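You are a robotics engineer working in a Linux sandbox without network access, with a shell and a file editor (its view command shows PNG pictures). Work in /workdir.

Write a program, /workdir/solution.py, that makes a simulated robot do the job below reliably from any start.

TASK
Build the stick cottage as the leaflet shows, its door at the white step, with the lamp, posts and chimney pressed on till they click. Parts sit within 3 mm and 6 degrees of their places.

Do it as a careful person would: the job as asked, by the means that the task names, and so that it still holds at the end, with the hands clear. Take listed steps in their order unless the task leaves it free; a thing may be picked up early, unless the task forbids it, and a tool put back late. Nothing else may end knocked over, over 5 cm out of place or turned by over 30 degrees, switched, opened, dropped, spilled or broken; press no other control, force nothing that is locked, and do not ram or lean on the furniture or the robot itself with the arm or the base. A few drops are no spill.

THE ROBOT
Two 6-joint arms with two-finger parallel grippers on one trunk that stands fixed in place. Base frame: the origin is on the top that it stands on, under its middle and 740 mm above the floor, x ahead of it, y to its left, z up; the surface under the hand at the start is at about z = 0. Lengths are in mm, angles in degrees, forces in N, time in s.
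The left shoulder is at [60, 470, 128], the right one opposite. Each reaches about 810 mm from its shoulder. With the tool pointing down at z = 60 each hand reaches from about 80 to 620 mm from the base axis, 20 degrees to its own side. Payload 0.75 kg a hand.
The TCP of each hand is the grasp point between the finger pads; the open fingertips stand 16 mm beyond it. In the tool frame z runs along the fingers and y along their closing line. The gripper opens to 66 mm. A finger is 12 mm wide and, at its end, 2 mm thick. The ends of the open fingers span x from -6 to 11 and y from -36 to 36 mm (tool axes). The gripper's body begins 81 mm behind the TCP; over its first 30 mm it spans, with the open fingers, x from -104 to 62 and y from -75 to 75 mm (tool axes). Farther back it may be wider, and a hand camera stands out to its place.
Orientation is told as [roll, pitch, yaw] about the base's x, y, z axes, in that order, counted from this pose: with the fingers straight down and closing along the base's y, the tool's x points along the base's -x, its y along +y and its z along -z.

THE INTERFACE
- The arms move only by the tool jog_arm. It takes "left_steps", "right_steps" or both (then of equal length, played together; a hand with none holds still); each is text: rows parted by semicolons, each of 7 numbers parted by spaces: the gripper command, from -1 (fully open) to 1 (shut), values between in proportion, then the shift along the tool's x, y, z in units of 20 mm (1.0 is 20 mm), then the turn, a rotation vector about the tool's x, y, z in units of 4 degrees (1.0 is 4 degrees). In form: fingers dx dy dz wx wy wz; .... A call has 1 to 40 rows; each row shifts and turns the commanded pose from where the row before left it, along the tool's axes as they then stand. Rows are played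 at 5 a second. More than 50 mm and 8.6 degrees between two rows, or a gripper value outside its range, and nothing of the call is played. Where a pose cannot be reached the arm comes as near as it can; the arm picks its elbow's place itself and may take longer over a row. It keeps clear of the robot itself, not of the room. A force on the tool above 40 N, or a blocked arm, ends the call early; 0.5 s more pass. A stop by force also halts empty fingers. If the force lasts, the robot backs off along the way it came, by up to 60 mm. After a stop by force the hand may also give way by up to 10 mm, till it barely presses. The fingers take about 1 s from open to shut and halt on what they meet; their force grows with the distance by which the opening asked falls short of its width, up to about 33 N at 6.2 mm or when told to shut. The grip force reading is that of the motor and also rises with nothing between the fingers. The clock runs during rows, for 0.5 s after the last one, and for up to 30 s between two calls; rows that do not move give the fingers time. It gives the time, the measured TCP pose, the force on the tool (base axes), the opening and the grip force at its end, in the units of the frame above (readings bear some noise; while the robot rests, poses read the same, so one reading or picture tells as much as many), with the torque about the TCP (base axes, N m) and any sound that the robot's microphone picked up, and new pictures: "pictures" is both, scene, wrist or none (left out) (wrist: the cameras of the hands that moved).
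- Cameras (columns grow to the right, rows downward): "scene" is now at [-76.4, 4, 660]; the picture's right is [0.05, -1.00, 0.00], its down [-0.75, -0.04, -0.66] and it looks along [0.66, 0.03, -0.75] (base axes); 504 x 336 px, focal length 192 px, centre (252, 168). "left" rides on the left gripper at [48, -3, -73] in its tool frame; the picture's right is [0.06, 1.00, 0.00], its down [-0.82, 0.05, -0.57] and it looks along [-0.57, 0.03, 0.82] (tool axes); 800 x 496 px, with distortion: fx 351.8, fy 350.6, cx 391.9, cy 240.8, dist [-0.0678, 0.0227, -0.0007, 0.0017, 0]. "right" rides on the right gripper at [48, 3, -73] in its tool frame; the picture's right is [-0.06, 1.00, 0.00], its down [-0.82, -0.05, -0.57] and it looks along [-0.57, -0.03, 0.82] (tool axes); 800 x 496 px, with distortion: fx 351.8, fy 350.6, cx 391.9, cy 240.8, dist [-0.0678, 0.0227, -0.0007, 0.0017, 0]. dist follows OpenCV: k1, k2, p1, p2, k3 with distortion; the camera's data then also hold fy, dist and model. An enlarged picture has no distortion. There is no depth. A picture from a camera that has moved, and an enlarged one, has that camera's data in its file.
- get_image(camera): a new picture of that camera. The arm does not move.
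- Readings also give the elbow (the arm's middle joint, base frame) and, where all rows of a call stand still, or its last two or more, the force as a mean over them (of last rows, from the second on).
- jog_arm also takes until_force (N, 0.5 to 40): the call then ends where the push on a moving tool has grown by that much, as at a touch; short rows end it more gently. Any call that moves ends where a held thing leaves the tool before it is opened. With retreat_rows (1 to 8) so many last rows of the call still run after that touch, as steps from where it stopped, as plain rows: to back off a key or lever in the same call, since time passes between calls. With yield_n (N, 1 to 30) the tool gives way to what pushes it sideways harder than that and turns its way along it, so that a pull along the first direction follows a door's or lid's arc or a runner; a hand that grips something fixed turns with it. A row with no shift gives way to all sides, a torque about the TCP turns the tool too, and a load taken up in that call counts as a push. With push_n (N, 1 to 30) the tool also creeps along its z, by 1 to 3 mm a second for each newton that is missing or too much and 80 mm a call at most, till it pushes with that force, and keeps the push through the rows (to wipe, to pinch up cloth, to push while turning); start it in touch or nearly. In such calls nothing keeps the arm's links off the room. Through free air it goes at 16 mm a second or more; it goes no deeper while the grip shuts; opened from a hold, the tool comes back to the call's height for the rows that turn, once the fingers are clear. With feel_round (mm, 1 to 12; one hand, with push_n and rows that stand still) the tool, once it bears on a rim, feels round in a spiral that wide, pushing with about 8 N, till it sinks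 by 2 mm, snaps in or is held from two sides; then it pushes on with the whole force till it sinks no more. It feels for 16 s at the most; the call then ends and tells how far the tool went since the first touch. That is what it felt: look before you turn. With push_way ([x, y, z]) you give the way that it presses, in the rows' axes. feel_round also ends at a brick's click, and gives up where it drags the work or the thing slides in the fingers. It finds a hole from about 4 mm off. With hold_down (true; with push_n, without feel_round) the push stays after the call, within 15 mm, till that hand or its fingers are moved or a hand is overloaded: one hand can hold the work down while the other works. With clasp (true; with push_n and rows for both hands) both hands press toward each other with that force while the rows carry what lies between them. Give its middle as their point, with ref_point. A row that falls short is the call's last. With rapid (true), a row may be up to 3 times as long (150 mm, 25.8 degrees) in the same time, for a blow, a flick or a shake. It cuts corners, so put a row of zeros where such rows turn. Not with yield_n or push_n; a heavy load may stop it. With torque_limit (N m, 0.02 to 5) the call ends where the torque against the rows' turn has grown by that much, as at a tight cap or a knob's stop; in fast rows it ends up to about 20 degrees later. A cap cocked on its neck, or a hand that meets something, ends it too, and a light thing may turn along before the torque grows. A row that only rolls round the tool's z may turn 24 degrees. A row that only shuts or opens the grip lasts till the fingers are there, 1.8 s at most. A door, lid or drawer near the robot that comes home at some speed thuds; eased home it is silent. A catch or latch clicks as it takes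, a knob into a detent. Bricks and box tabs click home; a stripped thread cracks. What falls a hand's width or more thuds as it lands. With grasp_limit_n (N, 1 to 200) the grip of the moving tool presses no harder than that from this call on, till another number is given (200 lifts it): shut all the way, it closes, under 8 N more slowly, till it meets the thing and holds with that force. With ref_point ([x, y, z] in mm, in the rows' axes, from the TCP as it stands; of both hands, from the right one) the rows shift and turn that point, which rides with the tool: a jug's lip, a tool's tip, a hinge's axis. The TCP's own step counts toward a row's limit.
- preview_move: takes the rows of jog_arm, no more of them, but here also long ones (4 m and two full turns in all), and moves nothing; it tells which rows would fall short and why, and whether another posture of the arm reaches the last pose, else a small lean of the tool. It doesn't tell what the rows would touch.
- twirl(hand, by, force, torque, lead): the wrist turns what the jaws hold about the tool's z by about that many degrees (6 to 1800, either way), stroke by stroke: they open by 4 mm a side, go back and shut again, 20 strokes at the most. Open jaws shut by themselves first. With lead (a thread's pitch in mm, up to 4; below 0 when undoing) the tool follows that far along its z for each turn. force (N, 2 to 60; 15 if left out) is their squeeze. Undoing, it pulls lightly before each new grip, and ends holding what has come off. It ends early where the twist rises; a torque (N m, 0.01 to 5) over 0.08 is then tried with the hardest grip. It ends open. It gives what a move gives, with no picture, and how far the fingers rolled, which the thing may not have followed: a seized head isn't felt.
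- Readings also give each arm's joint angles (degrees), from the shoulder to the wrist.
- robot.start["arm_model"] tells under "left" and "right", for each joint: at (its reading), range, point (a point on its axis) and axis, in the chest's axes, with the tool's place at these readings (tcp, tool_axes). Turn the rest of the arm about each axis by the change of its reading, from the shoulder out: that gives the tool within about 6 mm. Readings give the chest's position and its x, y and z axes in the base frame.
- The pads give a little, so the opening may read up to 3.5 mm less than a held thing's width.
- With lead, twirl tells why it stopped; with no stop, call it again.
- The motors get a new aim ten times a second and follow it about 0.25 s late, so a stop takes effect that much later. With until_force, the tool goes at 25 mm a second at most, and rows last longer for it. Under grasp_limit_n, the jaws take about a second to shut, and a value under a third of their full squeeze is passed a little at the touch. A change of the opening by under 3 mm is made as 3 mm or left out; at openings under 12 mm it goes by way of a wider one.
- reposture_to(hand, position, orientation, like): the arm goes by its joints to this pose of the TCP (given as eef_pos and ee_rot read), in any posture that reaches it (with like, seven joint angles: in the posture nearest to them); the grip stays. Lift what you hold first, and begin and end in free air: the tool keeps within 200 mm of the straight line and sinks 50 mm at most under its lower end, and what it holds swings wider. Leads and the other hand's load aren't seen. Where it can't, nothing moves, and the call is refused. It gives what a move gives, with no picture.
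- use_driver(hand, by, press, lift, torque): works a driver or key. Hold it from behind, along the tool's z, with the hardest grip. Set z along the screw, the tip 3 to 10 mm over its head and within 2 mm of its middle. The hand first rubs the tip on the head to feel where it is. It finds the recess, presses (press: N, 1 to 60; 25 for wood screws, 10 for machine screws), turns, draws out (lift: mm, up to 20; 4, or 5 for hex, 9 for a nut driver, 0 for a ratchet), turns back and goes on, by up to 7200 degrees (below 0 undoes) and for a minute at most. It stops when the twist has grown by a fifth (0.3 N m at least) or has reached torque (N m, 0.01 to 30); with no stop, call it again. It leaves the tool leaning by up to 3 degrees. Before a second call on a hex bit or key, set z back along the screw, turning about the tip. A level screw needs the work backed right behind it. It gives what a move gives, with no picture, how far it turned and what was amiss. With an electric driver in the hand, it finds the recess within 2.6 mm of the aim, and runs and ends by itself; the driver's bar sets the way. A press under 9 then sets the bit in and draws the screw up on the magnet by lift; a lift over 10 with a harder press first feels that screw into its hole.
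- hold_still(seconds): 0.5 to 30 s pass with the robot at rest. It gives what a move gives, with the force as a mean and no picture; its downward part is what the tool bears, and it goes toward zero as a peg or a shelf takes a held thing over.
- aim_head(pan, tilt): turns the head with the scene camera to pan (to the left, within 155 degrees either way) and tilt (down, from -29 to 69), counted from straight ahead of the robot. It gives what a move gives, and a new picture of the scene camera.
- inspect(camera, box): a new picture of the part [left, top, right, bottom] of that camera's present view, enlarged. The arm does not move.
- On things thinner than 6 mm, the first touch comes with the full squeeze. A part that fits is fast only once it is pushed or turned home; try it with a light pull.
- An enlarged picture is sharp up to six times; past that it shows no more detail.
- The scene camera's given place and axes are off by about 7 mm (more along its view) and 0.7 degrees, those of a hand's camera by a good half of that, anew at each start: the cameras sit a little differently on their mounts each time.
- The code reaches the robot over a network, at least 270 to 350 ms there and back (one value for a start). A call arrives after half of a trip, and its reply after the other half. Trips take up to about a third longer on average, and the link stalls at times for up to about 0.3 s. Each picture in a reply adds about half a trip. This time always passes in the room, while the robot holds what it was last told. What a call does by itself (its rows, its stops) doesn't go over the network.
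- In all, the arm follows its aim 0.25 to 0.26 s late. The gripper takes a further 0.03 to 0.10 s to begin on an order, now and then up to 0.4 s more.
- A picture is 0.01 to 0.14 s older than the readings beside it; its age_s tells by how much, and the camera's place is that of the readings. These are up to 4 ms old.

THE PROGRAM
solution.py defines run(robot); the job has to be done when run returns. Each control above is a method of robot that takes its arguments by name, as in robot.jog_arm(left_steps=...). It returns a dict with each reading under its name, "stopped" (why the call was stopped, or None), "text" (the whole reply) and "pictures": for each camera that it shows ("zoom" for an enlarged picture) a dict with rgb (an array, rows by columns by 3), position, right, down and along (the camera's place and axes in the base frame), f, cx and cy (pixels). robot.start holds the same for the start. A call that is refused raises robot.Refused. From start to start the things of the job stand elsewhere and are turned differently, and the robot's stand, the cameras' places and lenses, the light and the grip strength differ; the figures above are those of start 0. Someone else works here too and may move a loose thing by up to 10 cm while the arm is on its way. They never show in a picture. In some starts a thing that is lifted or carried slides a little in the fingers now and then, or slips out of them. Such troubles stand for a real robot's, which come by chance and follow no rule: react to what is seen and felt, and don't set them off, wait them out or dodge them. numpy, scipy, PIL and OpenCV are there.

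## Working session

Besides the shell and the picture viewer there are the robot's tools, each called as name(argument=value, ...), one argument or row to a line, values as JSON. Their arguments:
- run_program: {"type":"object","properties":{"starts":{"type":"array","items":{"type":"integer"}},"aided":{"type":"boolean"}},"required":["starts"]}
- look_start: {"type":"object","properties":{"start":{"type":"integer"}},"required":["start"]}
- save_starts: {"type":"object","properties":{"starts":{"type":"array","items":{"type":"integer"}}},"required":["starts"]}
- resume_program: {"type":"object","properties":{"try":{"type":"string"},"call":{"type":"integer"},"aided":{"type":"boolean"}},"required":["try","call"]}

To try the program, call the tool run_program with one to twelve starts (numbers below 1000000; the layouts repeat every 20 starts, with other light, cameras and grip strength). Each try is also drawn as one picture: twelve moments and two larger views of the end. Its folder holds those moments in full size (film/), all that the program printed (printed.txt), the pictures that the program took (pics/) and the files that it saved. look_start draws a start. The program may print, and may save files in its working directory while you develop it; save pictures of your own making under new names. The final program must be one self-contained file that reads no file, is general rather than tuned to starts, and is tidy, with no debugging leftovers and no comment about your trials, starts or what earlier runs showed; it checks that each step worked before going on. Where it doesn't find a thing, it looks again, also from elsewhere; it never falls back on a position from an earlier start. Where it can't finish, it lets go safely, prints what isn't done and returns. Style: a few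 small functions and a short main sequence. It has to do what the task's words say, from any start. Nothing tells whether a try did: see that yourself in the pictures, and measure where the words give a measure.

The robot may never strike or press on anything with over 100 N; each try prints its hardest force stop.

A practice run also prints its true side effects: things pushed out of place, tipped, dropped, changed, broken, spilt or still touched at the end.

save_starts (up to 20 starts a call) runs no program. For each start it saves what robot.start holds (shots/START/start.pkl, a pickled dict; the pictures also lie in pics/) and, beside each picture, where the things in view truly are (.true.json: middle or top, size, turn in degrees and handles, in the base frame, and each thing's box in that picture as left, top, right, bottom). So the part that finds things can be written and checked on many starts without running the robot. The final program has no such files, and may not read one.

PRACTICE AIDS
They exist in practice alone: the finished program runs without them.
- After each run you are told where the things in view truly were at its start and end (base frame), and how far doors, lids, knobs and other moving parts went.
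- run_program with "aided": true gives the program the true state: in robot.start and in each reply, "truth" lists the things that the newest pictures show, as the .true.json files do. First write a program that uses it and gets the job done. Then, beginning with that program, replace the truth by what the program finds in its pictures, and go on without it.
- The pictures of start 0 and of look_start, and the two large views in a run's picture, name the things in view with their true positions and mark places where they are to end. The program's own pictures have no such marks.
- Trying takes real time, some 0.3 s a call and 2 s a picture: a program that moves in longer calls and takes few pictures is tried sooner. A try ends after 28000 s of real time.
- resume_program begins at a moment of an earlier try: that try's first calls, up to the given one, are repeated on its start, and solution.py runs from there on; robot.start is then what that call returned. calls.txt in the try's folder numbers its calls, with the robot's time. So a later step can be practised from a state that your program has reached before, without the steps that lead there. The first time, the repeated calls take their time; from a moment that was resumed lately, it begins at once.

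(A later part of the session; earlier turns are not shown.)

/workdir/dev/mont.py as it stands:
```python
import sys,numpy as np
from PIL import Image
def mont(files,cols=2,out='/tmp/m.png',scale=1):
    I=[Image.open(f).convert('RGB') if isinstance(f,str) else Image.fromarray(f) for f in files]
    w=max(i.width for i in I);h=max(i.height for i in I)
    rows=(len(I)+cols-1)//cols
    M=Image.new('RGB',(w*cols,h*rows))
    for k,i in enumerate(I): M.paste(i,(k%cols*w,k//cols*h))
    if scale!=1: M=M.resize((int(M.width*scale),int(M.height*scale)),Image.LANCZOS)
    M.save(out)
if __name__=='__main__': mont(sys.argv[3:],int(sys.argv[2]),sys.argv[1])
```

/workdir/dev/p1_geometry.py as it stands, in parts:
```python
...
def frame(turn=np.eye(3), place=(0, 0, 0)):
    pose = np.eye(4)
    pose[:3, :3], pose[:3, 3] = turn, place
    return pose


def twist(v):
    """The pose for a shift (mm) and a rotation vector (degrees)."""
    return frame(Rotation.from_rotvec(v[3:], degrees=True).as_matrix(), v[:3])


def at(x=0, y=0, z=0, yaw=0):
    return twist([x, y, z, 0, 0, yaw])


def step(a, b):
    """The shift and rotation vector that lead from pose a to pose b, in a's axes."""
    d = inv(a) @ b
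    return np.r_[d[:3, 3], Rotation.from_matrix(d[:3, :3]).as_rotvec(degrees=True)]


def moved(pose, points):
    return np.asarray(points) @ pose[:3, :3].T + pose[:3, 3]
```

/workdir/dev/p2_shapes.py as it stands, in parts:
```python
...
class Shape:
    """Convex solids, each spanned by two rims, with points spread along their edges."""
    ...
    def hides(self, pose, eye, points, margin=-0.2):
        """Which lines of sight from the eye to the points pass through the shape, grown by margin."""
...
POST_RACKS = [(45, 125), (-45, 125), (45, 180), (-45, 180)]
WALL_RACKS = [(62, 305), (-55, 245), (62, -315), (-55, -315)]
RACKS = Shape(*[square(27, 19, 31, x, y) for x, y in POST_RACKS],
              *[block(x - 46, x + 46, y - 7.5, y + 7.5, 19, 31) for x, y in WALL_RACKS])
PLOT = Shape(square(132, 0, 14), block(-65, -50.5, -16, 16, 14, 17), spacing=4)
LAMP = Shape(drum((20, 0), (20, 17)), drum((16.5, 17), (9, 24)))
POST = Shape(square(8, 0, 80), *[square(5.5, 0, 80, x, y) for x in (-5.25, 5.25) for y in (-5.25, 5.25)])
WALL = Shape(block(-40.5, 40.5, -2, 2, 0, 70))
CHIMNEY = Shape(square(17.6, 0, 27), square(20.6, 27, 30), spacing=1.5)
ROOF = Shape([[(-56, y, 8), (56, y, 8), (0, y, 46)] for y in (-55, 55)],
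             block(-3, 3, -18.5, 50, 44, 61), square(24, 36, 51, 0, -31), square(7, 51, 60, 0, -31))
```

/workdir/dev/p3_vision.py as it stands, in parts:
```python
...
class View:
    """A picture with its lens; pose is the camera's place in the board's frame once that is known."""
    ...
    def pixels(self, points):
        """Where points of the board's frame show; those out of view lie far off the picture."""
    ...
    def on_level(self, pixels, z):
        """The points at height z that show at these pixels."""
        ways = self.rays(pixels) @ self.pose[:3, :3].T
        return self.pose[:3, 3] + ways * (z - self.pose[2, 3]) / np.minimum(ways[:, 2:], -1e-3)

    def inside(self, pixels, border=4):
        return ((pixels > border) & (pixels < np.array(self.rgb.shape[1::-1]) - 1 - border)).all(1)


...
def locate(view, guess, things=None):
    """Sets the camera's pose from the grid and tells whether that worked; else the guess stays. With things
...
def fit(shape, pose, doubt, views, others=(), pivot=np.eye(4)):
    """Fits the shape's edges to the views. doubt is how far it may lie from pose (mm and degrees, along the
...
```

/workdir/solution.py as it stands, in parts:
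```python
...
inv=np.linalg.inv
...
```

View /tmp/a.png

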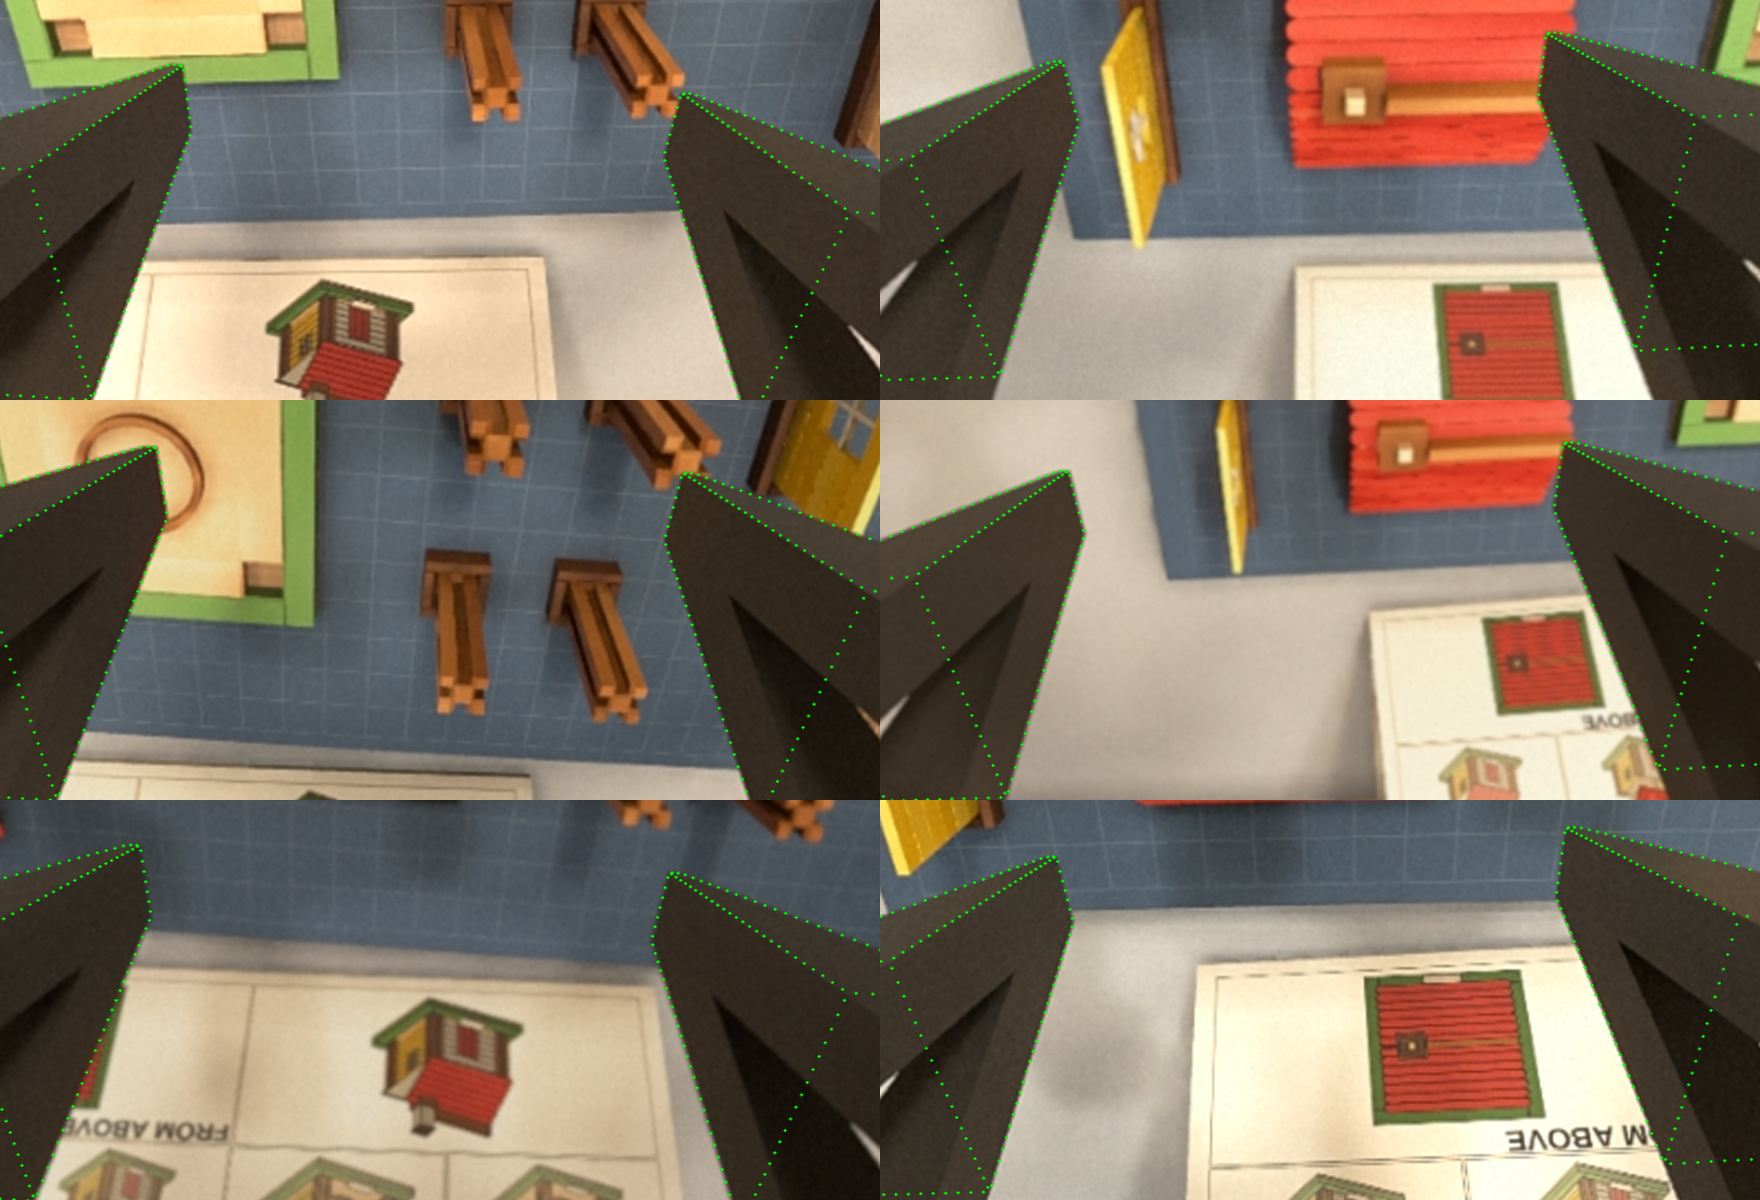

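```bash
cd /workdir; cat > /tmp/f4.py <<'E'
import pickle,json,glob,numpy as np
np.set_printoptions(precision=1,suppress=True,linewidth=200)
for s in range(20):
    st=pickle.load(open(f'shots/{s}/start.pkl','rb')); tr=json.load(open(glob.glob(f'shots/{s}/pics/*scene*.true.json')[0]))['things']
    g=lambda n:[t for t in tr if n in t['name']][0]
    print(s,g('plot')['centre'][:2],g('plot')['yaw'],g('leaflet')['centre'][:2],st['left_eef_pos'],st['right_eef_pos'],st['head pan, tilt'],st['pictures']['scene']['position'],round(st['pictures']['scene']['f']))
print(st['arm_model']['left']); print(st['text'][:1500])
E
./py /tmp/f4.py; ls runs/003_start0 runs/004_start0 runs/006_start1; head -c 2500 runs/004_start0/printed.txt; head -20 runs/005_start0/calls.txt | cut -c1-200
```

```text
0 [367.0, -6.0] -89.0 [647.0, -46.0] [341.7, 89.2, 257.0] [334.8, -249.5, 258.7] [2.7, 48.6] [-76.4   4.  660. ] 192
1 [315.0, 52.0] -90.0 [587.0, -18.0] [337.9, 102.5, 228.1] [322.3, -142.7, 229.4] [-4.1, 55.3] [-83.7  -5.5 650.5] 229
2 [317.0, 17.0] -89.0 [589.0, 16.0] [345.6, 72.4, 227.7] [339.6, -244.2, 272.8] [2.6, 55.9] [-84.4   3.3 649.7] 223
3 [364.0, -70.0] -90.0 [643.0, -95.0] [286.2, 28.6, 228.1] [303.3, -342.7, 358.2] [-13.9, 57.5] [-88.4 -17.8 647.6] 242
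4 [364.0, 80.0] -90.0 [638.0, -18.0] [311.0, 168.4, 230.0] [279.4, -68.5, 269.2] [20.5, 57.2] [-90.5  25.9 648. ] 192
5 [264.0, -20.0] -90.0 [546.0, -7.0] [348.3, 54.9, 227.6] [324.3, -264.1, 230.9] [1.5, 63.6] [-94.    1.8 640.2] 216
6 [364.0, -20.0] -90.0 [638.0, -30.0] [283.9, 51.7, 277.3] [293.7, -197.6, 267.8] [-7.9, 54.8] [-83.7 -10.6 651.2] 246
7 [264.0, 30.0] -90.0 [537.0, 3.0] [280.9, 67.7, 279.8] [320.0, -149.3, 229.3] [6.3, 52.3] [-80.7   8.7 654.7] 254
8 [264.0, -20.0] -90.0 [548.0, 1.0] [288.1, 6.1, 228.6] [342.5, -238.7, 230.5] [-9.5, 63.8] [-95.2 -10.9 639.9] 221
9 [314.0, 80.0] -90.0 [589.0, 80.0] [300.5, 186.5, 255.3] [332.5, -117.4, 229.1] [4.7, 56.5] [-85.2   6.1 649. ] 200
10 [314.0, -20.0] -90.0 [595.0, -9.0] [349.3, 47.5, 228.0] [352.1, -224.1, 230.2] [-1.4, 49.6] [-77.4  -2.  658.5] 223
11 [364.0, 30.0] -90.0 [641.0, 65.0] [325.0, 138.4, 229.5] [301.8, -184.3, 294.4] [-3.7, 56.6] [-85.2  -4.8 648.9] 220
12 [367.0, 65.0] -89.0 [646.0, 58.0] [316.0, 159.0, 229.7] [332.7, -113.4, 228.4] [5.8, 46.8] [-75.    8.7 662.6] 257
13 [364.0, 80.0] -90.0 [647.0, 178.0] [313.2, 163.5, 230.2] [336.0, -103.2, 228.6] [4.6, 48.2] [-76.2   6.8 660.4] 254
14 [314.0, 30.0] -90.0 [599.0, 37.0] [331.6, 122.5, 263.5] [309.0, -171.3, 229.6] [12.3, 53.5] [-83.4  16.7 652.9] 215
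15 [214.0, -20.0] -90.0 [490.0, -65.0] [286.5, 25.2, 227.7] [349.7, -377.5, 264.6] [-13.6, 59.8] [-91.  -16.7 644.7] 193
16 [314.0, 30.0] -90.0 [585.0, 10.0] [274.6, 90.1, 273.2] [317.4, -152.8, 229.6] [9.9, 52.4] [-81.5  13.7 654.6] 253
17 [314.0, 30.0] -90.0 [590.0, 9.0] [326.6, 134.8, 229.0] [294.3, -197.1, 292.2] [-0.4, 60.9] [-90.3  -0.5 643.4] 229
18 [364.0, -20.0] -90.0 [630.0, -35.0] [286.4, 26.1, 227.9] [302.2, -183.4, 285.1] [-3.7, 48.7] [-76.6  -5.3 659.7] 214
19 [216.0, 39.0] -89.0 [495.0, 14.0] [331.3, 123.0, 229.0] [324.8, -136.6, 229.0] [4.4, 63.0] [-93.4   5.1 640.8] 254
{'at': [51.96, 17.43, 0.0, 66.41, 0.06, 97.5, 51.61], 'range': [[-175.0, 175.0], [-104.0, 70.0], [0.0, 0.0], [2.0, 178.0], [-175.0, 175.0], [-105.0, 126.0], [-175.0, 175.0]], 'point': [[60.0, 470.0, -48.0], [60.0, 470.0, 0.0], [60.0, 470.0, 0.0], [150.4, 354.5, 268.4], [272.9, 197.8, 289.9], [334.2, 119.5, 300.6], [332.6, 121.4, 195.9]], 'axis': [[0.0, 0.0, -1.0], [0.7876, 0.6162, 0.0], [0.0, 0.0, 0.0], [0.7876, 0.6162, 0.0], [-0.6126, 0.7831, -0.1073], [0.7877, 0.6161, -0.0011], [0.0152, -0.0177, 0.9997]], 'slides': [False, False, False, False, False, False, False], 'tcp': [331.2, 123.1, 100.9], 'tool_axes': [[-0.9999, 0.0054, 0.0145], [0.0056, 0.9998, 0.0176], [-0.0144, 0.0177, -0.9997]]}
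time: 0.0
left_eef_pos: [331.3, 123.0, 229.0]
left_ee_rot: [1.0, 0.8, -0.3]
left_contact_force: [0.5, -0.1, -0.1]
left_torque: [0.0, -0.01, 0.0]
left_gripper_width: 65.9
left_grasp_force: 0.1
left_joint angles: [52.0, 17.4, 0.0, 66.4, 0.1, 97.5, 51.6]
left_elbow: [150.2, 354.0, 396.1]
right_eef_pos: [324.8, -136.6, 229.0]
right_ee_rot: [-0.9, 0.8, 0.3]
right_contact_force: [0.3, 0.8, -0.4]
right_torque: [-0.03, -0.01, 0.0]
right_gripper_width: 65.9
right_grasp_force: 0.0
right_joint angles: [51.5, 14.2, 0.0, 71.1, 0.1, 96.0, 51.2]
right_elbow: [142.1, -367.0, 404.2]
chest position: [-0.0, -0.0, 128.1]
chest axes: [[1.0, 0.0, 0.0], [0.0, 1.0, 0.0], [0.0, 0.0, 1.0]]
head pan, tilt: [4.4, 63.0]
runs/003_start0:
calls.txt
film
film.png
pics
printed.txt
solution.py

runs/004_start0:
calls.txt
film
film.png
log.pkl
pics
printed.txt
solution.py

runs/006_start1:
calls.txt
film
film.png
log.pkl
pics
printed.txt
solution.py
rep 2.6 None [338.5, 3.9, 130.2] [1.6, 0.8, -0.5] F [-7.3, 10.8, -2.9] J [59.2, 43.8, 0.0, 41.2, -0.2, 96.9, 58.7] w 66.0
time: 2.6
left_eef_pos: [338.5, 3.9, 130.2]
left_ee_rot: [1.6, 0.8, -0.5]
left_contact_force: [-7.3, 10.8, -2.9]
left_torque: [0.05, 0.01, -0.07]
left_gripper_width: 66.0
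left_grasp_force: 0.0
left_joint angles: [59.2, 43.8, 0.0, 41.2, -0.2, 96.9, 58.7]
left_elbow: [187.9, 254.9, 303.1]
right_eef_pos: [301.3, -328.8, 255.1]
right_ee_rot: [-0.6, 1.1, 0.0]
right_contact_force: [5.2, 3.8, 2.9]
right_torque: [-0.08, 0.04, -0.12]
right_gripper_width: 66.0
right_grasp_force: 0.0
right_joint angles: [30.3, -14.1, 0.0, 100.1, 0.1, 95.3, 30.3]
right_elbow: [47.0, -478.0, 433.0]
chest position: [-0.2, -0.0, 128.1]
chest axes: [[1.0, 0.0, 0.0], [0.0, 1.0, 0.0], [0.0, 0.0, 1.0]]
head pan, tilt: [2.7, 48.6]
dict_keys(['stopped', 'text', 'time', 'left_eef_pos', 'left_ee_rot', 'left_contact_force', 'left_torque', 'left_gripper_width', 'left_grasp_force', 'left_joint angles', 'left_elbow', 'right_eef_pos', 'right_ee_rot', 'right_contact_force', 'right_torque', 'right_gripper_width', 'right_grasp_force', 'right_joint angles', 'right_elbow', 'chest position', 'chest axes', 'head pan, tilt', 'truth', 'pictures'])
zero 3.7 None [338.8, 3.0, 130.2] [1.5, 0.7, -0.4] F [-6.1, 8.9, -2.2] J [59.2, 43.8, 0.0, 41.1, -0.2, 96.7, 58.8] w 66.0
zero 4.7 None [338.8, 2.9, 130.2] [1.5, 0.7, -0.4] F [-4.9, 9.1, -1.3] J [59.2, 43.8, 0.0, 41.1, -0.2, 96.7, 58.8] w 66.0
zero 5.7 None [338.9, 2.9, 130.2] [1.5, 0.7, -0.4] F [-4.9, 9.5, -1.9] J [59.2, 43.8, 0.0, 41.1, -0.2, 96.7, 58.8] w 66.0
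+1y 6.7 None [338.9, 2.8, 130.2] [1.5, 0.7, -0.4] F [-6.0, 10.0, -1.9] J [59.2, 43.9, 0.0, 41.1, -0.2, 96.7, 58.8] w 66.0
+1y 7.8 None [339.2, 2.3, 127.8] [1.4, 0.6, -0.4] F [4.5, -7.3, 2.2] J [59.2, 43.9, 0.0, 41.4, -0.2, 96.3, 58.8] w 66.0
+1y 8.8 None [338.9, 2.9, 126.0] [1.5, 0.7, -0.4] F [4.4, -8.8, 2.6] J [59.2, 43.9, 0.0, 41.7, -0.2, 96.1, 58.8] w 66.0
+1y 9.8 None [338.5, 3.4, 123.7] [1.8, 0.9, -0.4] F [6.0, -10.1, 2.5] J [59.2, 43.9, 0.0, 42.3, -0.2, 95.8, 58.8] w 66.0
+1y 10.8 None [338.0, 4.3, 120.1] [2.1, 1.0, -0.4] F [7.4, -13.4, 2.9] J [59.2, 43.9, 0.0, 42.9, -0.1, 95.6, 58.8] w 66.0
+1y 11.9 None [337.4, 5.6, 118.4] [2.3, 1.1, -0.4] F [8.4, -14.4, 2.4] J [59.2, 43.7, 0.0, 43.6, -0.1, 95.2, 58.8] w 66.0
+1y 12.9 None [337.5, 5.7, 118.5] [2.3, 1.1, -0.3] F [7.9, -14.2, 1.3] J [59.2, 43.6, 0.0, 43.7, -0.1, 95.2, 58.8] w 66.0
+1y 13.9 None [336.8, 7.1, 118.7] [2.3, 1.2, -0.3] 1 1.4 s reposture_to
2 2.8 s reposture_to
3 4.5 s hold_still
4 4.8 s get_image
5 5.7 s inspect
6 6.2 s inspect
7 7.6 s reposture_to
8 9.4 s hold_still
9 9.8 s get_image
10 10.7 s inspect
11 11.1 s inspect
12 11.6 s inspect
13 13.4 s reposture_to
14 15.2 s hold_still
15 15.5 s get_image
16 16.3 s inspect
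17 16.8 s inspect
18 18.6 s reposture_to
19 20.4 s hold_still
20 20.7 s get_image
```

```bash
cd /workdir; cat > dev/p4_hand.py <<'E'
# ---------------------------------------------------------------- arms

JOINTS = [0, 1, 3, 4, 5, 6]
SAG = np.array([0, 0.8, 0.6, 0, 0, 0])
DOWN = frame(np.diag([-1, 1, -1]))
TIP = at(3, 0, 17.5)
WIDE = 66


def fingers(opening, length=37.5):
    """The two fingers, in the frame of the point between their tips."""
    t, w = length / 37.5, opening / 2
    tip, root = (-5, 5, w, w + 1.5, 0), (-5 - 12 * t, 5 + 7.6 * t, w + 3 * t, w + 1.5 + 15.8 * t, -length)
    return Shape(*[[[(x0, s * y0, z), (x1, s * y0, z), (x1, s * y1, z), (x0, s * y1, z)]
                    for x0, x1, y0, y1, z in (tip, root)] for s in (-1, 1)])


class Chain:
    """The kinematics of one arm, up to the point between the fingertips, in the base frame."""

    def __init__(self, model, chest):
        self.zero, self.range, self.point, self.axis = [np.array(model[key], float)[JOINTS]
                                                        for key in ("at", "range", "point", "axis")]
        self.point += chest
        self.axis /= norm(self.axis, axis=1)[:, None]
        axes = Rotation.from_matrix(np.transpose(model["tool_axes"])).as_matrix()
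        self.tip = frame(axes, np.add(model["tcp"], chest)) @ TIP

    def forward(self, angles):
        """The pose, and how it changes with each joint."""
        pose, axes, points = np.eye(4), [], []
        turns = Rotation.from_rotvec(self.axis * (angles - self.zero)[:, None], degrees=True).as_matrix()
        for axis, point, turn in zip(self.axis, self.point, turns):
            axes.append(pose[:3, :3] @ axis)
            points.append(moved(pose, point))
            pose = pose @ frame(turn, point - turn @ point)
        pose = pose @ self.tip
        return pose, np.radians(np.c_[np.cross(axes, pose[:3, 3] - points), axes].T)

    def solve(self, goal, angles):
        """The joint angles near these that reach the goal, or None."""
        for _ in range(25):
            pose, slope = self.forward(angles)
            miss = np.r_[goal[:3, 3] - pose[:3, 3], Rotation.from_matrix(goal[:3, :3] @ pose[:3, :3].T).as_rotvec()]
            change = np.linalg.lstsq(slope, miss, rcond=None)[0]
            angles = (angles + change / max(1, abs(change).max() / 30)).clip(*self.range.T)
            if abs(change).max() < 0.01:
                return angles
        return None


class Hand:
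    """One arm with its camera. Its pose is that of the fingertips, in the board's frame."""

    def __init__(self, robot, name, base):
        self.robot, self.name, self.base = robot, name, base
        self.chain = Chain(robot.start["arm_model"][name], robot.start["chest position"])
        self.opening, self.heading, self.bias = WIDE, np.zeros(6), np.eye(4)
        self.take(robot.start)
        view = View(robot.start["pictures"][name])
        view.pose = inv(self.read) @ view.read
        self.eye = inv(fit(fingers(WIDE), np.eye(4), [3, 3, 3, 0.3, 0.3, 0.3], [view])[0]) @ view.pose

    def take(self, reply):
        self.reply = reply
        turn = Rotation.from_euler("xyz", reply[self.name + "_ee_rot"], degrees=True).as_matrix()
        self.read = frame(turn, reply[self.name + "_eef_pos"]) @ DOWN @ TIP
        self.angles = self.chain.solve(self.read, np.array(reply[self.name + "_joint angles"])[JOINTS])
        self.width = reply[self.name + "_gripper_width"]

    @property
    def pose(self):
        """The reading, corrected by what the camera saw last."""
        read = self.base @ self.read
        return frame(self.bias[:3, :3] @ read[:3, :3], read[:3, 3] + self.bias[:3, 3])

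    def angles_for(self, pose, near):
        return self.chain.solve(inv(self.base) @ frame(self.bias[:3, :3].T @ pose[:3, :3], pose[:3, 3] - self.bias[:3, 3]), near)

    def look(self, things=None):
        """A picture of the hand's camera; where it shows the grid, the hand's pose is corrected by it."""
        reply = self.robot.get_image(camera=self.name)
        view = View(reply["pictures"][self.name])
        view.found = locate(view, self.pose @ self.eye, things)
        if view.found:
            seen, read = view.pose @ inv(self.eye), self.base @ self.read
            self.bias = frame(seen[:3, :3] @ read[:3, :3].T, seen[:3, 3] - read[:3, 3])
        return view

    def play(self, steps, **options):
        rows = [np.r_[1 - 2 * self.opening / WIDE, s[:3] / 20, s[3:] / 4] for s in steps]
        text = "; ".join(" ".join(f"{value:.5f}" for value in row) for row in rows)
        self.take(self.robot.jog_arm(**{self.name + "_steps": text}, **options))

    def grip(self, opening, **options):
        self.opening = opening
        self.play([np.zeros(6)] * 3, **options)

    def go(self, *goals, pace=25, **options):
        """Moves along straight lines, by about pace mm a row. Each joint that turns back is led by its slack."""
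        path = [self.pose]
        for goal in goals:
            start, way = path[-1], step(path[-1], goal)
            count = int(np.ceil(max(norm(way[:3]) / pace, norm(way[3:]) / 5.5, 0.01)))
            path += [start @ twist(way * (t - 0.5 * np.sin(2 * np.pi * t) / 2 / np.pi)) for t in np.arange(1, count + 1) / count]
        slack = np.array([0.3, 0.0013 * norm(self.read[:2, 3] - self.chain.point[1, :2]), 0.33, 0.15, 0.2, 0.33])
        angles = turned = self.angles
        aims = [angles - SAG + slack * self.heading]
        for pose in path[1:]:
            angles = self.angles_for(pose, angles)
            if angles is None:
                raise Trouble(f"the {self.name} arm does not reach that far")
            moving = abs(angles - turned) > 0.06
            self.heading, turned = np.where(moving, np.sign(angles - turned), self.heading), np.where(moving, angles, turned)
            aims.append(angles - SAG + slack * self.heading)
        aims = [self.chain.forward(aim)[0] @ inv(TIP) for aim in aims]
        steps = [step(a, b) for a, b in zip(aims, aims[1:])] + [np.zeros(6)] * 2
        for first in range(0, len(steps), 40):
            self.play(steps[first:first + 40], **options)
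            if self.reply["stopped"]:
                return False
        return True


class Trouble(Exception):
    pass


E
cat > dev/hooks.py <<'E'


# ---------------------------------------------------------------- dev hooks
import pickle
np.set_printoptions(precision=1, suppress=True, linewidth=200)
LOG = []
def overlay(view,items,others=(),scale=1,crop=None,size=None):
    I=cv2.resize(view.rgb.astype(np.uint8),None,fx=scale,fy=scale,interpolation=cv2.INTER_CUBIC); allp=[]
    for (shape,pose),col in zip(items,[(0,255,0),(255,0,255),(0,255,255),(255,255,0)]*6):
        P=moved(pose,shape.points); eye=view.pose[:3,3]; ok=~shape.hides(pose,eye,P)
        for o,pl in others: ok&=~o.hides(pl,eye,P)
        px=view.pixels(P); ok&=view.inside(px); allp.append(px[ok])
        for u in px[ok]: cv2.circle(I,tuple(int(round(x)) for x in ((u+.5)*scale-.5)*16),int(14*max(1,scale/2.5)),col,-1,cv2.LINE_AA,4)
    if crop and len(allp[0]):
        lo,hi=allp[0].min(0),allp[0].max(0); c=(lo+hi)/2*scale; r=max(hi-lo)*scale/2+crop*scale
        I=cv2.getRectSubPix(I,(int(2*r),int(2*r)),tuple(float(x) for x in c))
    if size: I=cv2.resize(I,(size,int(size*I.shape[0]/I.shape[1])),interpolation=cv2.INTER_AREA)
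    return I
def snap(name,I): cv2.imwrite(name+'.png',I[...,::-1])
def six(p): return step(np.eye(4),p)
def state(tag,h):
    r=h.reply; extra=[l for l in r['text'].split('\n') if not l.startswith(('left_','right_','time','chest','head'))]
    print(f"{tag} t={r['time']} {six(h.pose)[:3]} rot {six(h.pose@inv(DOWN))[3:]} F {r[h.name+'_contact_force']} w {h.width} g {r[h.name+'_grasp_force']} elbow {h.angles[2]:.0f}",r['stopped'] or '',' | '.join(extra)[:300])
E
cat > dev/e1.py <<'E'
def find_board(robot):
    view = View(robot.start["pictures"]["scene"]); view.pose = view.read
    red, green, blue = cv2.split(view.rgb)
    mask = ((green > 1.05 * red) & (green > 1.25 * blue) & (green>50)).astype(np.uint8)
    spots = view.on_level(np.argwhere(mask)[:, ::-1], 33)
    spots = spots[norm(spots - np.median(spots, 0), axis=1) < 130]
    return at(*((np.percentile(spots,3,0)+np.percentile(spots,97,0))/2)[:2])
def zoom(robot, camera, view, centre, radius):
    px = view.pixels([centre])[0]; r = radius * view.focal / norm(centre - view.pose[:3, 3])
    z = View(robot.inspect(camera=camera, box=[int(px[0]-r), int(px[1]-r), int(px[0]+r), int(px[1]+r)])["pictures"]["zoom"]); z.pose = view.pose
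    return z
def grasp(z, reach, yaw=0, lean=0, x=0, y=0): return at(x,y,z,yaw) @ twist([0,0,0,0,-lean,0]) @ DOWN @ at(z=reach)
THINGS=[(RACKS,at()),(PLOT,at(z=19)),(LAMP,at(-90,-150,19)),(CHIMNEY,at(-90,-235,19)),(ROOF,at(45,-195,19))]+[(POST,at(*p,19)) for p in POST_RACKS]+[(WALL,at(*p,19)) for p in WALL_RACKS]
def run(robot):
    B = find_board(robot); print(six(B))
    scene = View(robot.start["pictures"]["scene"]); scene.pose = inv(B) @ scene.read
    L, R = Hand(robot,'left',inv(B)), Hand(robot,'right',inv(B))
    for h in (L,R):
        v=h.look(THINGS); print(v.found, six(h.bias), six(h.eye))
    R.go(at(0,-280,220)@DOWN); L.go(at(0,200,200)@DOWN)
    z = zoom(robot,'scene',scene,np.array([0,0,19.]),200); ok=locate(z,scene.pose,THINGS); print('scene',ok,step(scene.pose,z.pose),z.rgb.shape,z.focal); scene.pose=z.pose
    snap('scene',overlay(z,THINGS))
    for w in (40,16,0):
        L.grip(w); state('grip',L); v=L.look(); v.pose=L.eye; p,sh=fit(fingers(L.width),np.eye(4),[2,2,2,.01,.01,.01],[v]); print(w,six(p),sh); snap(f'fingers{w}',overlay(v,[(fingers(L.width),p)]))
    L.grip(36)
    for k,(rack,sock) in enumerate(zip(POST_RACKS,[(45,-45),(-45,-45),(45,45),(-45,45)])):
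        P=at(*rack,19); G=grasp(64,8)
        L.go(at(z=45)@P@G); v=L.look(); state('above',L)
        P,sh=fit(POST,P,[2,2,.01,.5,.5,2],[v],[(RACKS,at()),(fingers(L.width,90),L.pose)]); print('post',six(P),sh)
        L.go(at(z=25)@P@G); L.go(P@G,pace=10); v=L.look(); print('at grasp',step(P@G,L.pose),v.found)
        L.grip(0); state('closed',L); v=L.look(); others=lambda:[(RACKS,at()),(fingers(L.width,90),L.pose)]
        P,sh=fit(POST,P,[1,1,.01,1,1,2],[v],others()); held=inv(L.pose)@P; print('post',six(P),sh,'held',step(inv(G),held)); snap(f'closed{k}',overlay(v,[(POST,P),(fingers(L.width),L.pose)],others()))
        L.go(at(z=36)@L.pose,pace=12); state('lifted',L)
        goal=at(*sock,23)
        L.go(at(z=32)@goal@inv(held)); L.go(at(z=15)@goal@inv(held),pace=10)
        for it in range(6):
            v=L.look(); z=zoom(robot,'scene',scene,moved(goal,[0,0,50]),70)
            P0=L.pose@held
            P1,s1=fit(POST,P0,[1,1,1,1.5,1.5,1.5],[v],others(),at(z=64)); P,s2=fit(POST,P0,[1,1,1,1.5,1.5,1.5],[v,z],others(),at(z=64))
            print(' hover',v.found,step(goal,P0),step(goal,P1),step(goal,P),round(s1,2),round(s2,2)); held=inv(L.pose)@P
            if it==0: snap(f'hover{k}',overlay(v,[(POST,P),(PLOT,at(z=19))],others())); snap(f'hoverz{k}',overlay(z,[(POST,P),(PLOT,at(z=19))],others()))
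            e=step(goal,P)
            if norm(e[:2])<.8 and abs(e[3:]).max()<1: break
            L.go(at(z=15)@goal@inv(held))
        L.go(at(z=2)@goal@inv(held),pace=3); state('down',L); print('  by reading',step(goal,L.pose@held))
        v=L.look(); P,s=fit(POST,L.pose@held,[1,1,1,1.5,1.5,1.5],[v],others()+[(PLOT,at(z=19))],at(z=64)); print('  seen',step(goal,P))
        if k%2==0: L.play([np.zeros(6)]*8,push_n=24)
        else: L.play([np.zeros(6)]*8,push_n=24,feel_round=4)
        state('pushed',L); print('  by reading',step(goal,L.pose@held))
        v=L.look(); P,s=fit(POST,L.pose@held,[1,1,1,1.5,1.5,1.5],[v],others()+[(PLOT,at(z=19))],at(z=64)); print('  seen',step(goal,P))
        L.grip(36); state('open',L); L.go(at(z=45)@L.pose); v=L.look(); P,s=fit(POST,goal,[1,1,2,1.5,1.5,1.5],[v],others()+[(PLOT,at(z=19))]); print('  final',step(goal,P),s)
    L.go(at(0,200,200)@DOWN)
E
cat > mk <<'E'
#!/bin/bash
cd /workdir/dev; cat p1_geometry.py p2_shapes.py p3_vision.py p4_hand.py "$@" > ../solution.py; cat p1_geometry.py p2_shapes.py p3_vision.py p4_hand.py hooks.py > v1.py
E
chmod +x mk; ./mk hooks.py e1.py; python3 -c "import ast;ast.parse(open('solution.py').read())"
```

```text
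(no output)
```

run_program(
  starts=[5],
  aided=true,
)

```text
start 5: the program crashed; ended at 28 s after 20 calls; force stops 0; side effects: ct post1 is still touched; picture: runs/010_start5/film.png
truly, at the start (base frame, mm): cottage plot middle [264.0, -20.0, 29.0], turned -90.0 degrees; plain wall middle [326.0, 285.0, 54.0], turned 0.0 degrees; window wall middle [209.0, 225.0, 54.0], turned 0.0 degrees; window wall middle [326.0, -335.0, 54.0], turned 0.0 degrees; door wall middle [209.0, -335.0, 54.0], turned 0.0 degrees; cottage roof middle [309.0, -215.0, 50.0], turned -90.0 degrees; battery puck lamp middle [174.0, -170.0, 32.0], turned -90.0 degrees; grooved post middle [219.0, 105.0, 59.0], turned -90.0 degrees; grooved post middle [309.0, 105.0, 59.0], turned -90.0 degrees; grooved post middle [219.0, 160.0, 59.0], turned -90.0 degrees; grooved post middle [309.0, 160.0, 59.0], turned -90.0 degrees; chimney stack middle [174.0, -255.0, 34.0], turned -90.0 degrees; blue craft board middle [264.0, -20.0, 16.0], turned -90.0 degrees; stick cottage leaflet middle [546.0, -7.0, 133.0], turned -91.0 degrees
truly, at the end (base frame, mm): cottage plot middle [264.0, -20.0, 29.0], turned -90.0 degrees; plain wall middle [326.0, 285.0, 54.0], turned 0.0 degrees; window wall middle [209.0, 225.0, 54.0], turned 0.0 degrees; window wall middle [326.0, -335.0, 54.0], turned 0.0 degrees; door wall middle [209.0, -335.0, 54.0], turned 0.0 degrees; cottage roof middle [309.0, -215.0, 50.0], turned -90.0 degrees; battery puck lamp middle [174.0, -170.0, 32.0], turned -90.0 degrees; grooved post middle [219.0, 105.0, 59.0], turned -90.0 degrees; grooved post middle [309.0, 106.0, 94.0], turned -90.0 degrees; grooved post middle [219.0, 160.0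, 59.0], turned -90.0 degrees; grooved post middle [309.0, 160.0, 59.0], turned -90.0 degrees; chimney stack middle [174.0, -255.0, 34.0], turned -90.0 degrees; blue craft board middle [264.0, -20.0, 16.0], turned -90.0 degrees; stick cottage leaflet middle [546.0, -7.0, 133.0], turned -91.0 degrees
[251.  -13.4   0.    0.    0.    0. ]
True [-12.2   4.1  -1.4   0.1  -1.3  -3. ] [ 40.5  -6.6 -89.2 -28.  -26.8  83.4]
True [-18.   14.1   2.1   4.   -0.2  -3.4] [ 43.    3.7 -86.7 -27.1 -28.3  90. ]
scene True [-4.3  0.8  6.7  0.2  0.3 -0.4] (336, 504, 3) 598.5
grip t=9.1 [  0.2 200.4 202.7] rot [-0.7 -0.3  0.2] F [3.9, -5.7, 1.9] w 40.1 g 0.1 elbow 93  left joints allow a turn about the tool's z of: [230.0, -110.0]
40 [ 0.  -0.1 -0.  -0.  -0.   0. ] 0.5277777777777778
grip t=11.6 [ -1.3 203.5 203.8] rot [-0.3 -0.3 -0. ] F [1.1, 0.3, -1.5] w 16.0 g 0.1 elbow 93  left joints allow a turn about the tool's z of: [230.0, -110.0]
16 [ 0.5 -0.1 -1.1 -0.  -0.   0. ] 0.4777777777777778
grip t=13.9 [ -0.3 202.5 204.1] rot [-0.7 -0.4  0.1] F [3.6, -5.1, 1.9] w 0.0 g 25.8 elbow 93  left joints allow a turn about the tool's z of: [230.0, -110.0]
0 [-0.9 -0.5  1.  -0.  -0.  -0. ] 0.37222222222222223
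above t=18.7 [ 42.6 123.8 117.6] rot [ 0.1  0.  -0.6] F [-3.7, 6.4, -1.1] w 36.0 g 0.1 elbow 83  left joints allow a turn about the tool's z of: [230.0, -110.0]
post [ 45.1 125.   19.   -0.   -0.4  -0.3] 0.8426966292134831
at grasp [-0.7 -0.2 -0.3  0.2 -0.1  0. ] True
closed t=25.1 [ 44.5 124.9  74.8] rot [-0.2 -0.3 -0.4] F [-1.2, 0.9, 3.3] w 15.0 g 33.1 elbow 89  left joints allow a turn about the tool's z of: [230.0, -110.0]
post [ 45.4 125.   19.    0.   -0.8  -0.2] 0.7382198952879581 held [ 0.6  0.2  0.4  0.2 -0.5  0.1]
lifted t=27.8 [ 44.6 126.  110. ] rot [ 0.1 -0.1 -0.3] F [0.3, -0.1, -4.3] w 15.0 g 33.5 elbow 84  left joints allow a turn about the tool's z of: [230.0, -110.0]
Traceback (most recent call last):
  File "solution.py", line 497, in run
    L.go(at(z=32)@goal@inv(held)); L.go(at(z=15)@goal@inv(held),pace=10)
    ~~~~^^^^^^^^^^^^^^^^^^^^^^^^^
  File "solution.py", line 423, in go
    raise Trouble(f"the {self.name} arm does not reach that far")
<run_path>.Trouble: the left arm does not reach that far
```

```bash
cd /workdir/runs/010_start5; ../../py ../../dev/mont.py /tmp/a.png 2 fingers40.png fingers16.png fingers0.png closed0.png scene.png; cat calls.txt | cut -c1-100
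```

```text
1 0.5 s get_image
2 1.3 s get_image
3 3.7 s jog_arm
4 6.3 s jog_arm
5 6.7 s inspect
6 9.1 s jog_arm
7 9.4 s get_image
8 11.6 s jog_arm
9 11.9 s get_image
10 13.9 s jog_arm
11 14.3 s get_image
12 16.5 s jog_arm
13 18.7 s jog_arm
14 19.1 s get_image
15 20.8 s jog_arm
16 22.6 s jog_arm
17 23.0 s get_image
18 25.1 s jog_arm
19 25.4 s get_image
20 27.8 s jog_arm
```

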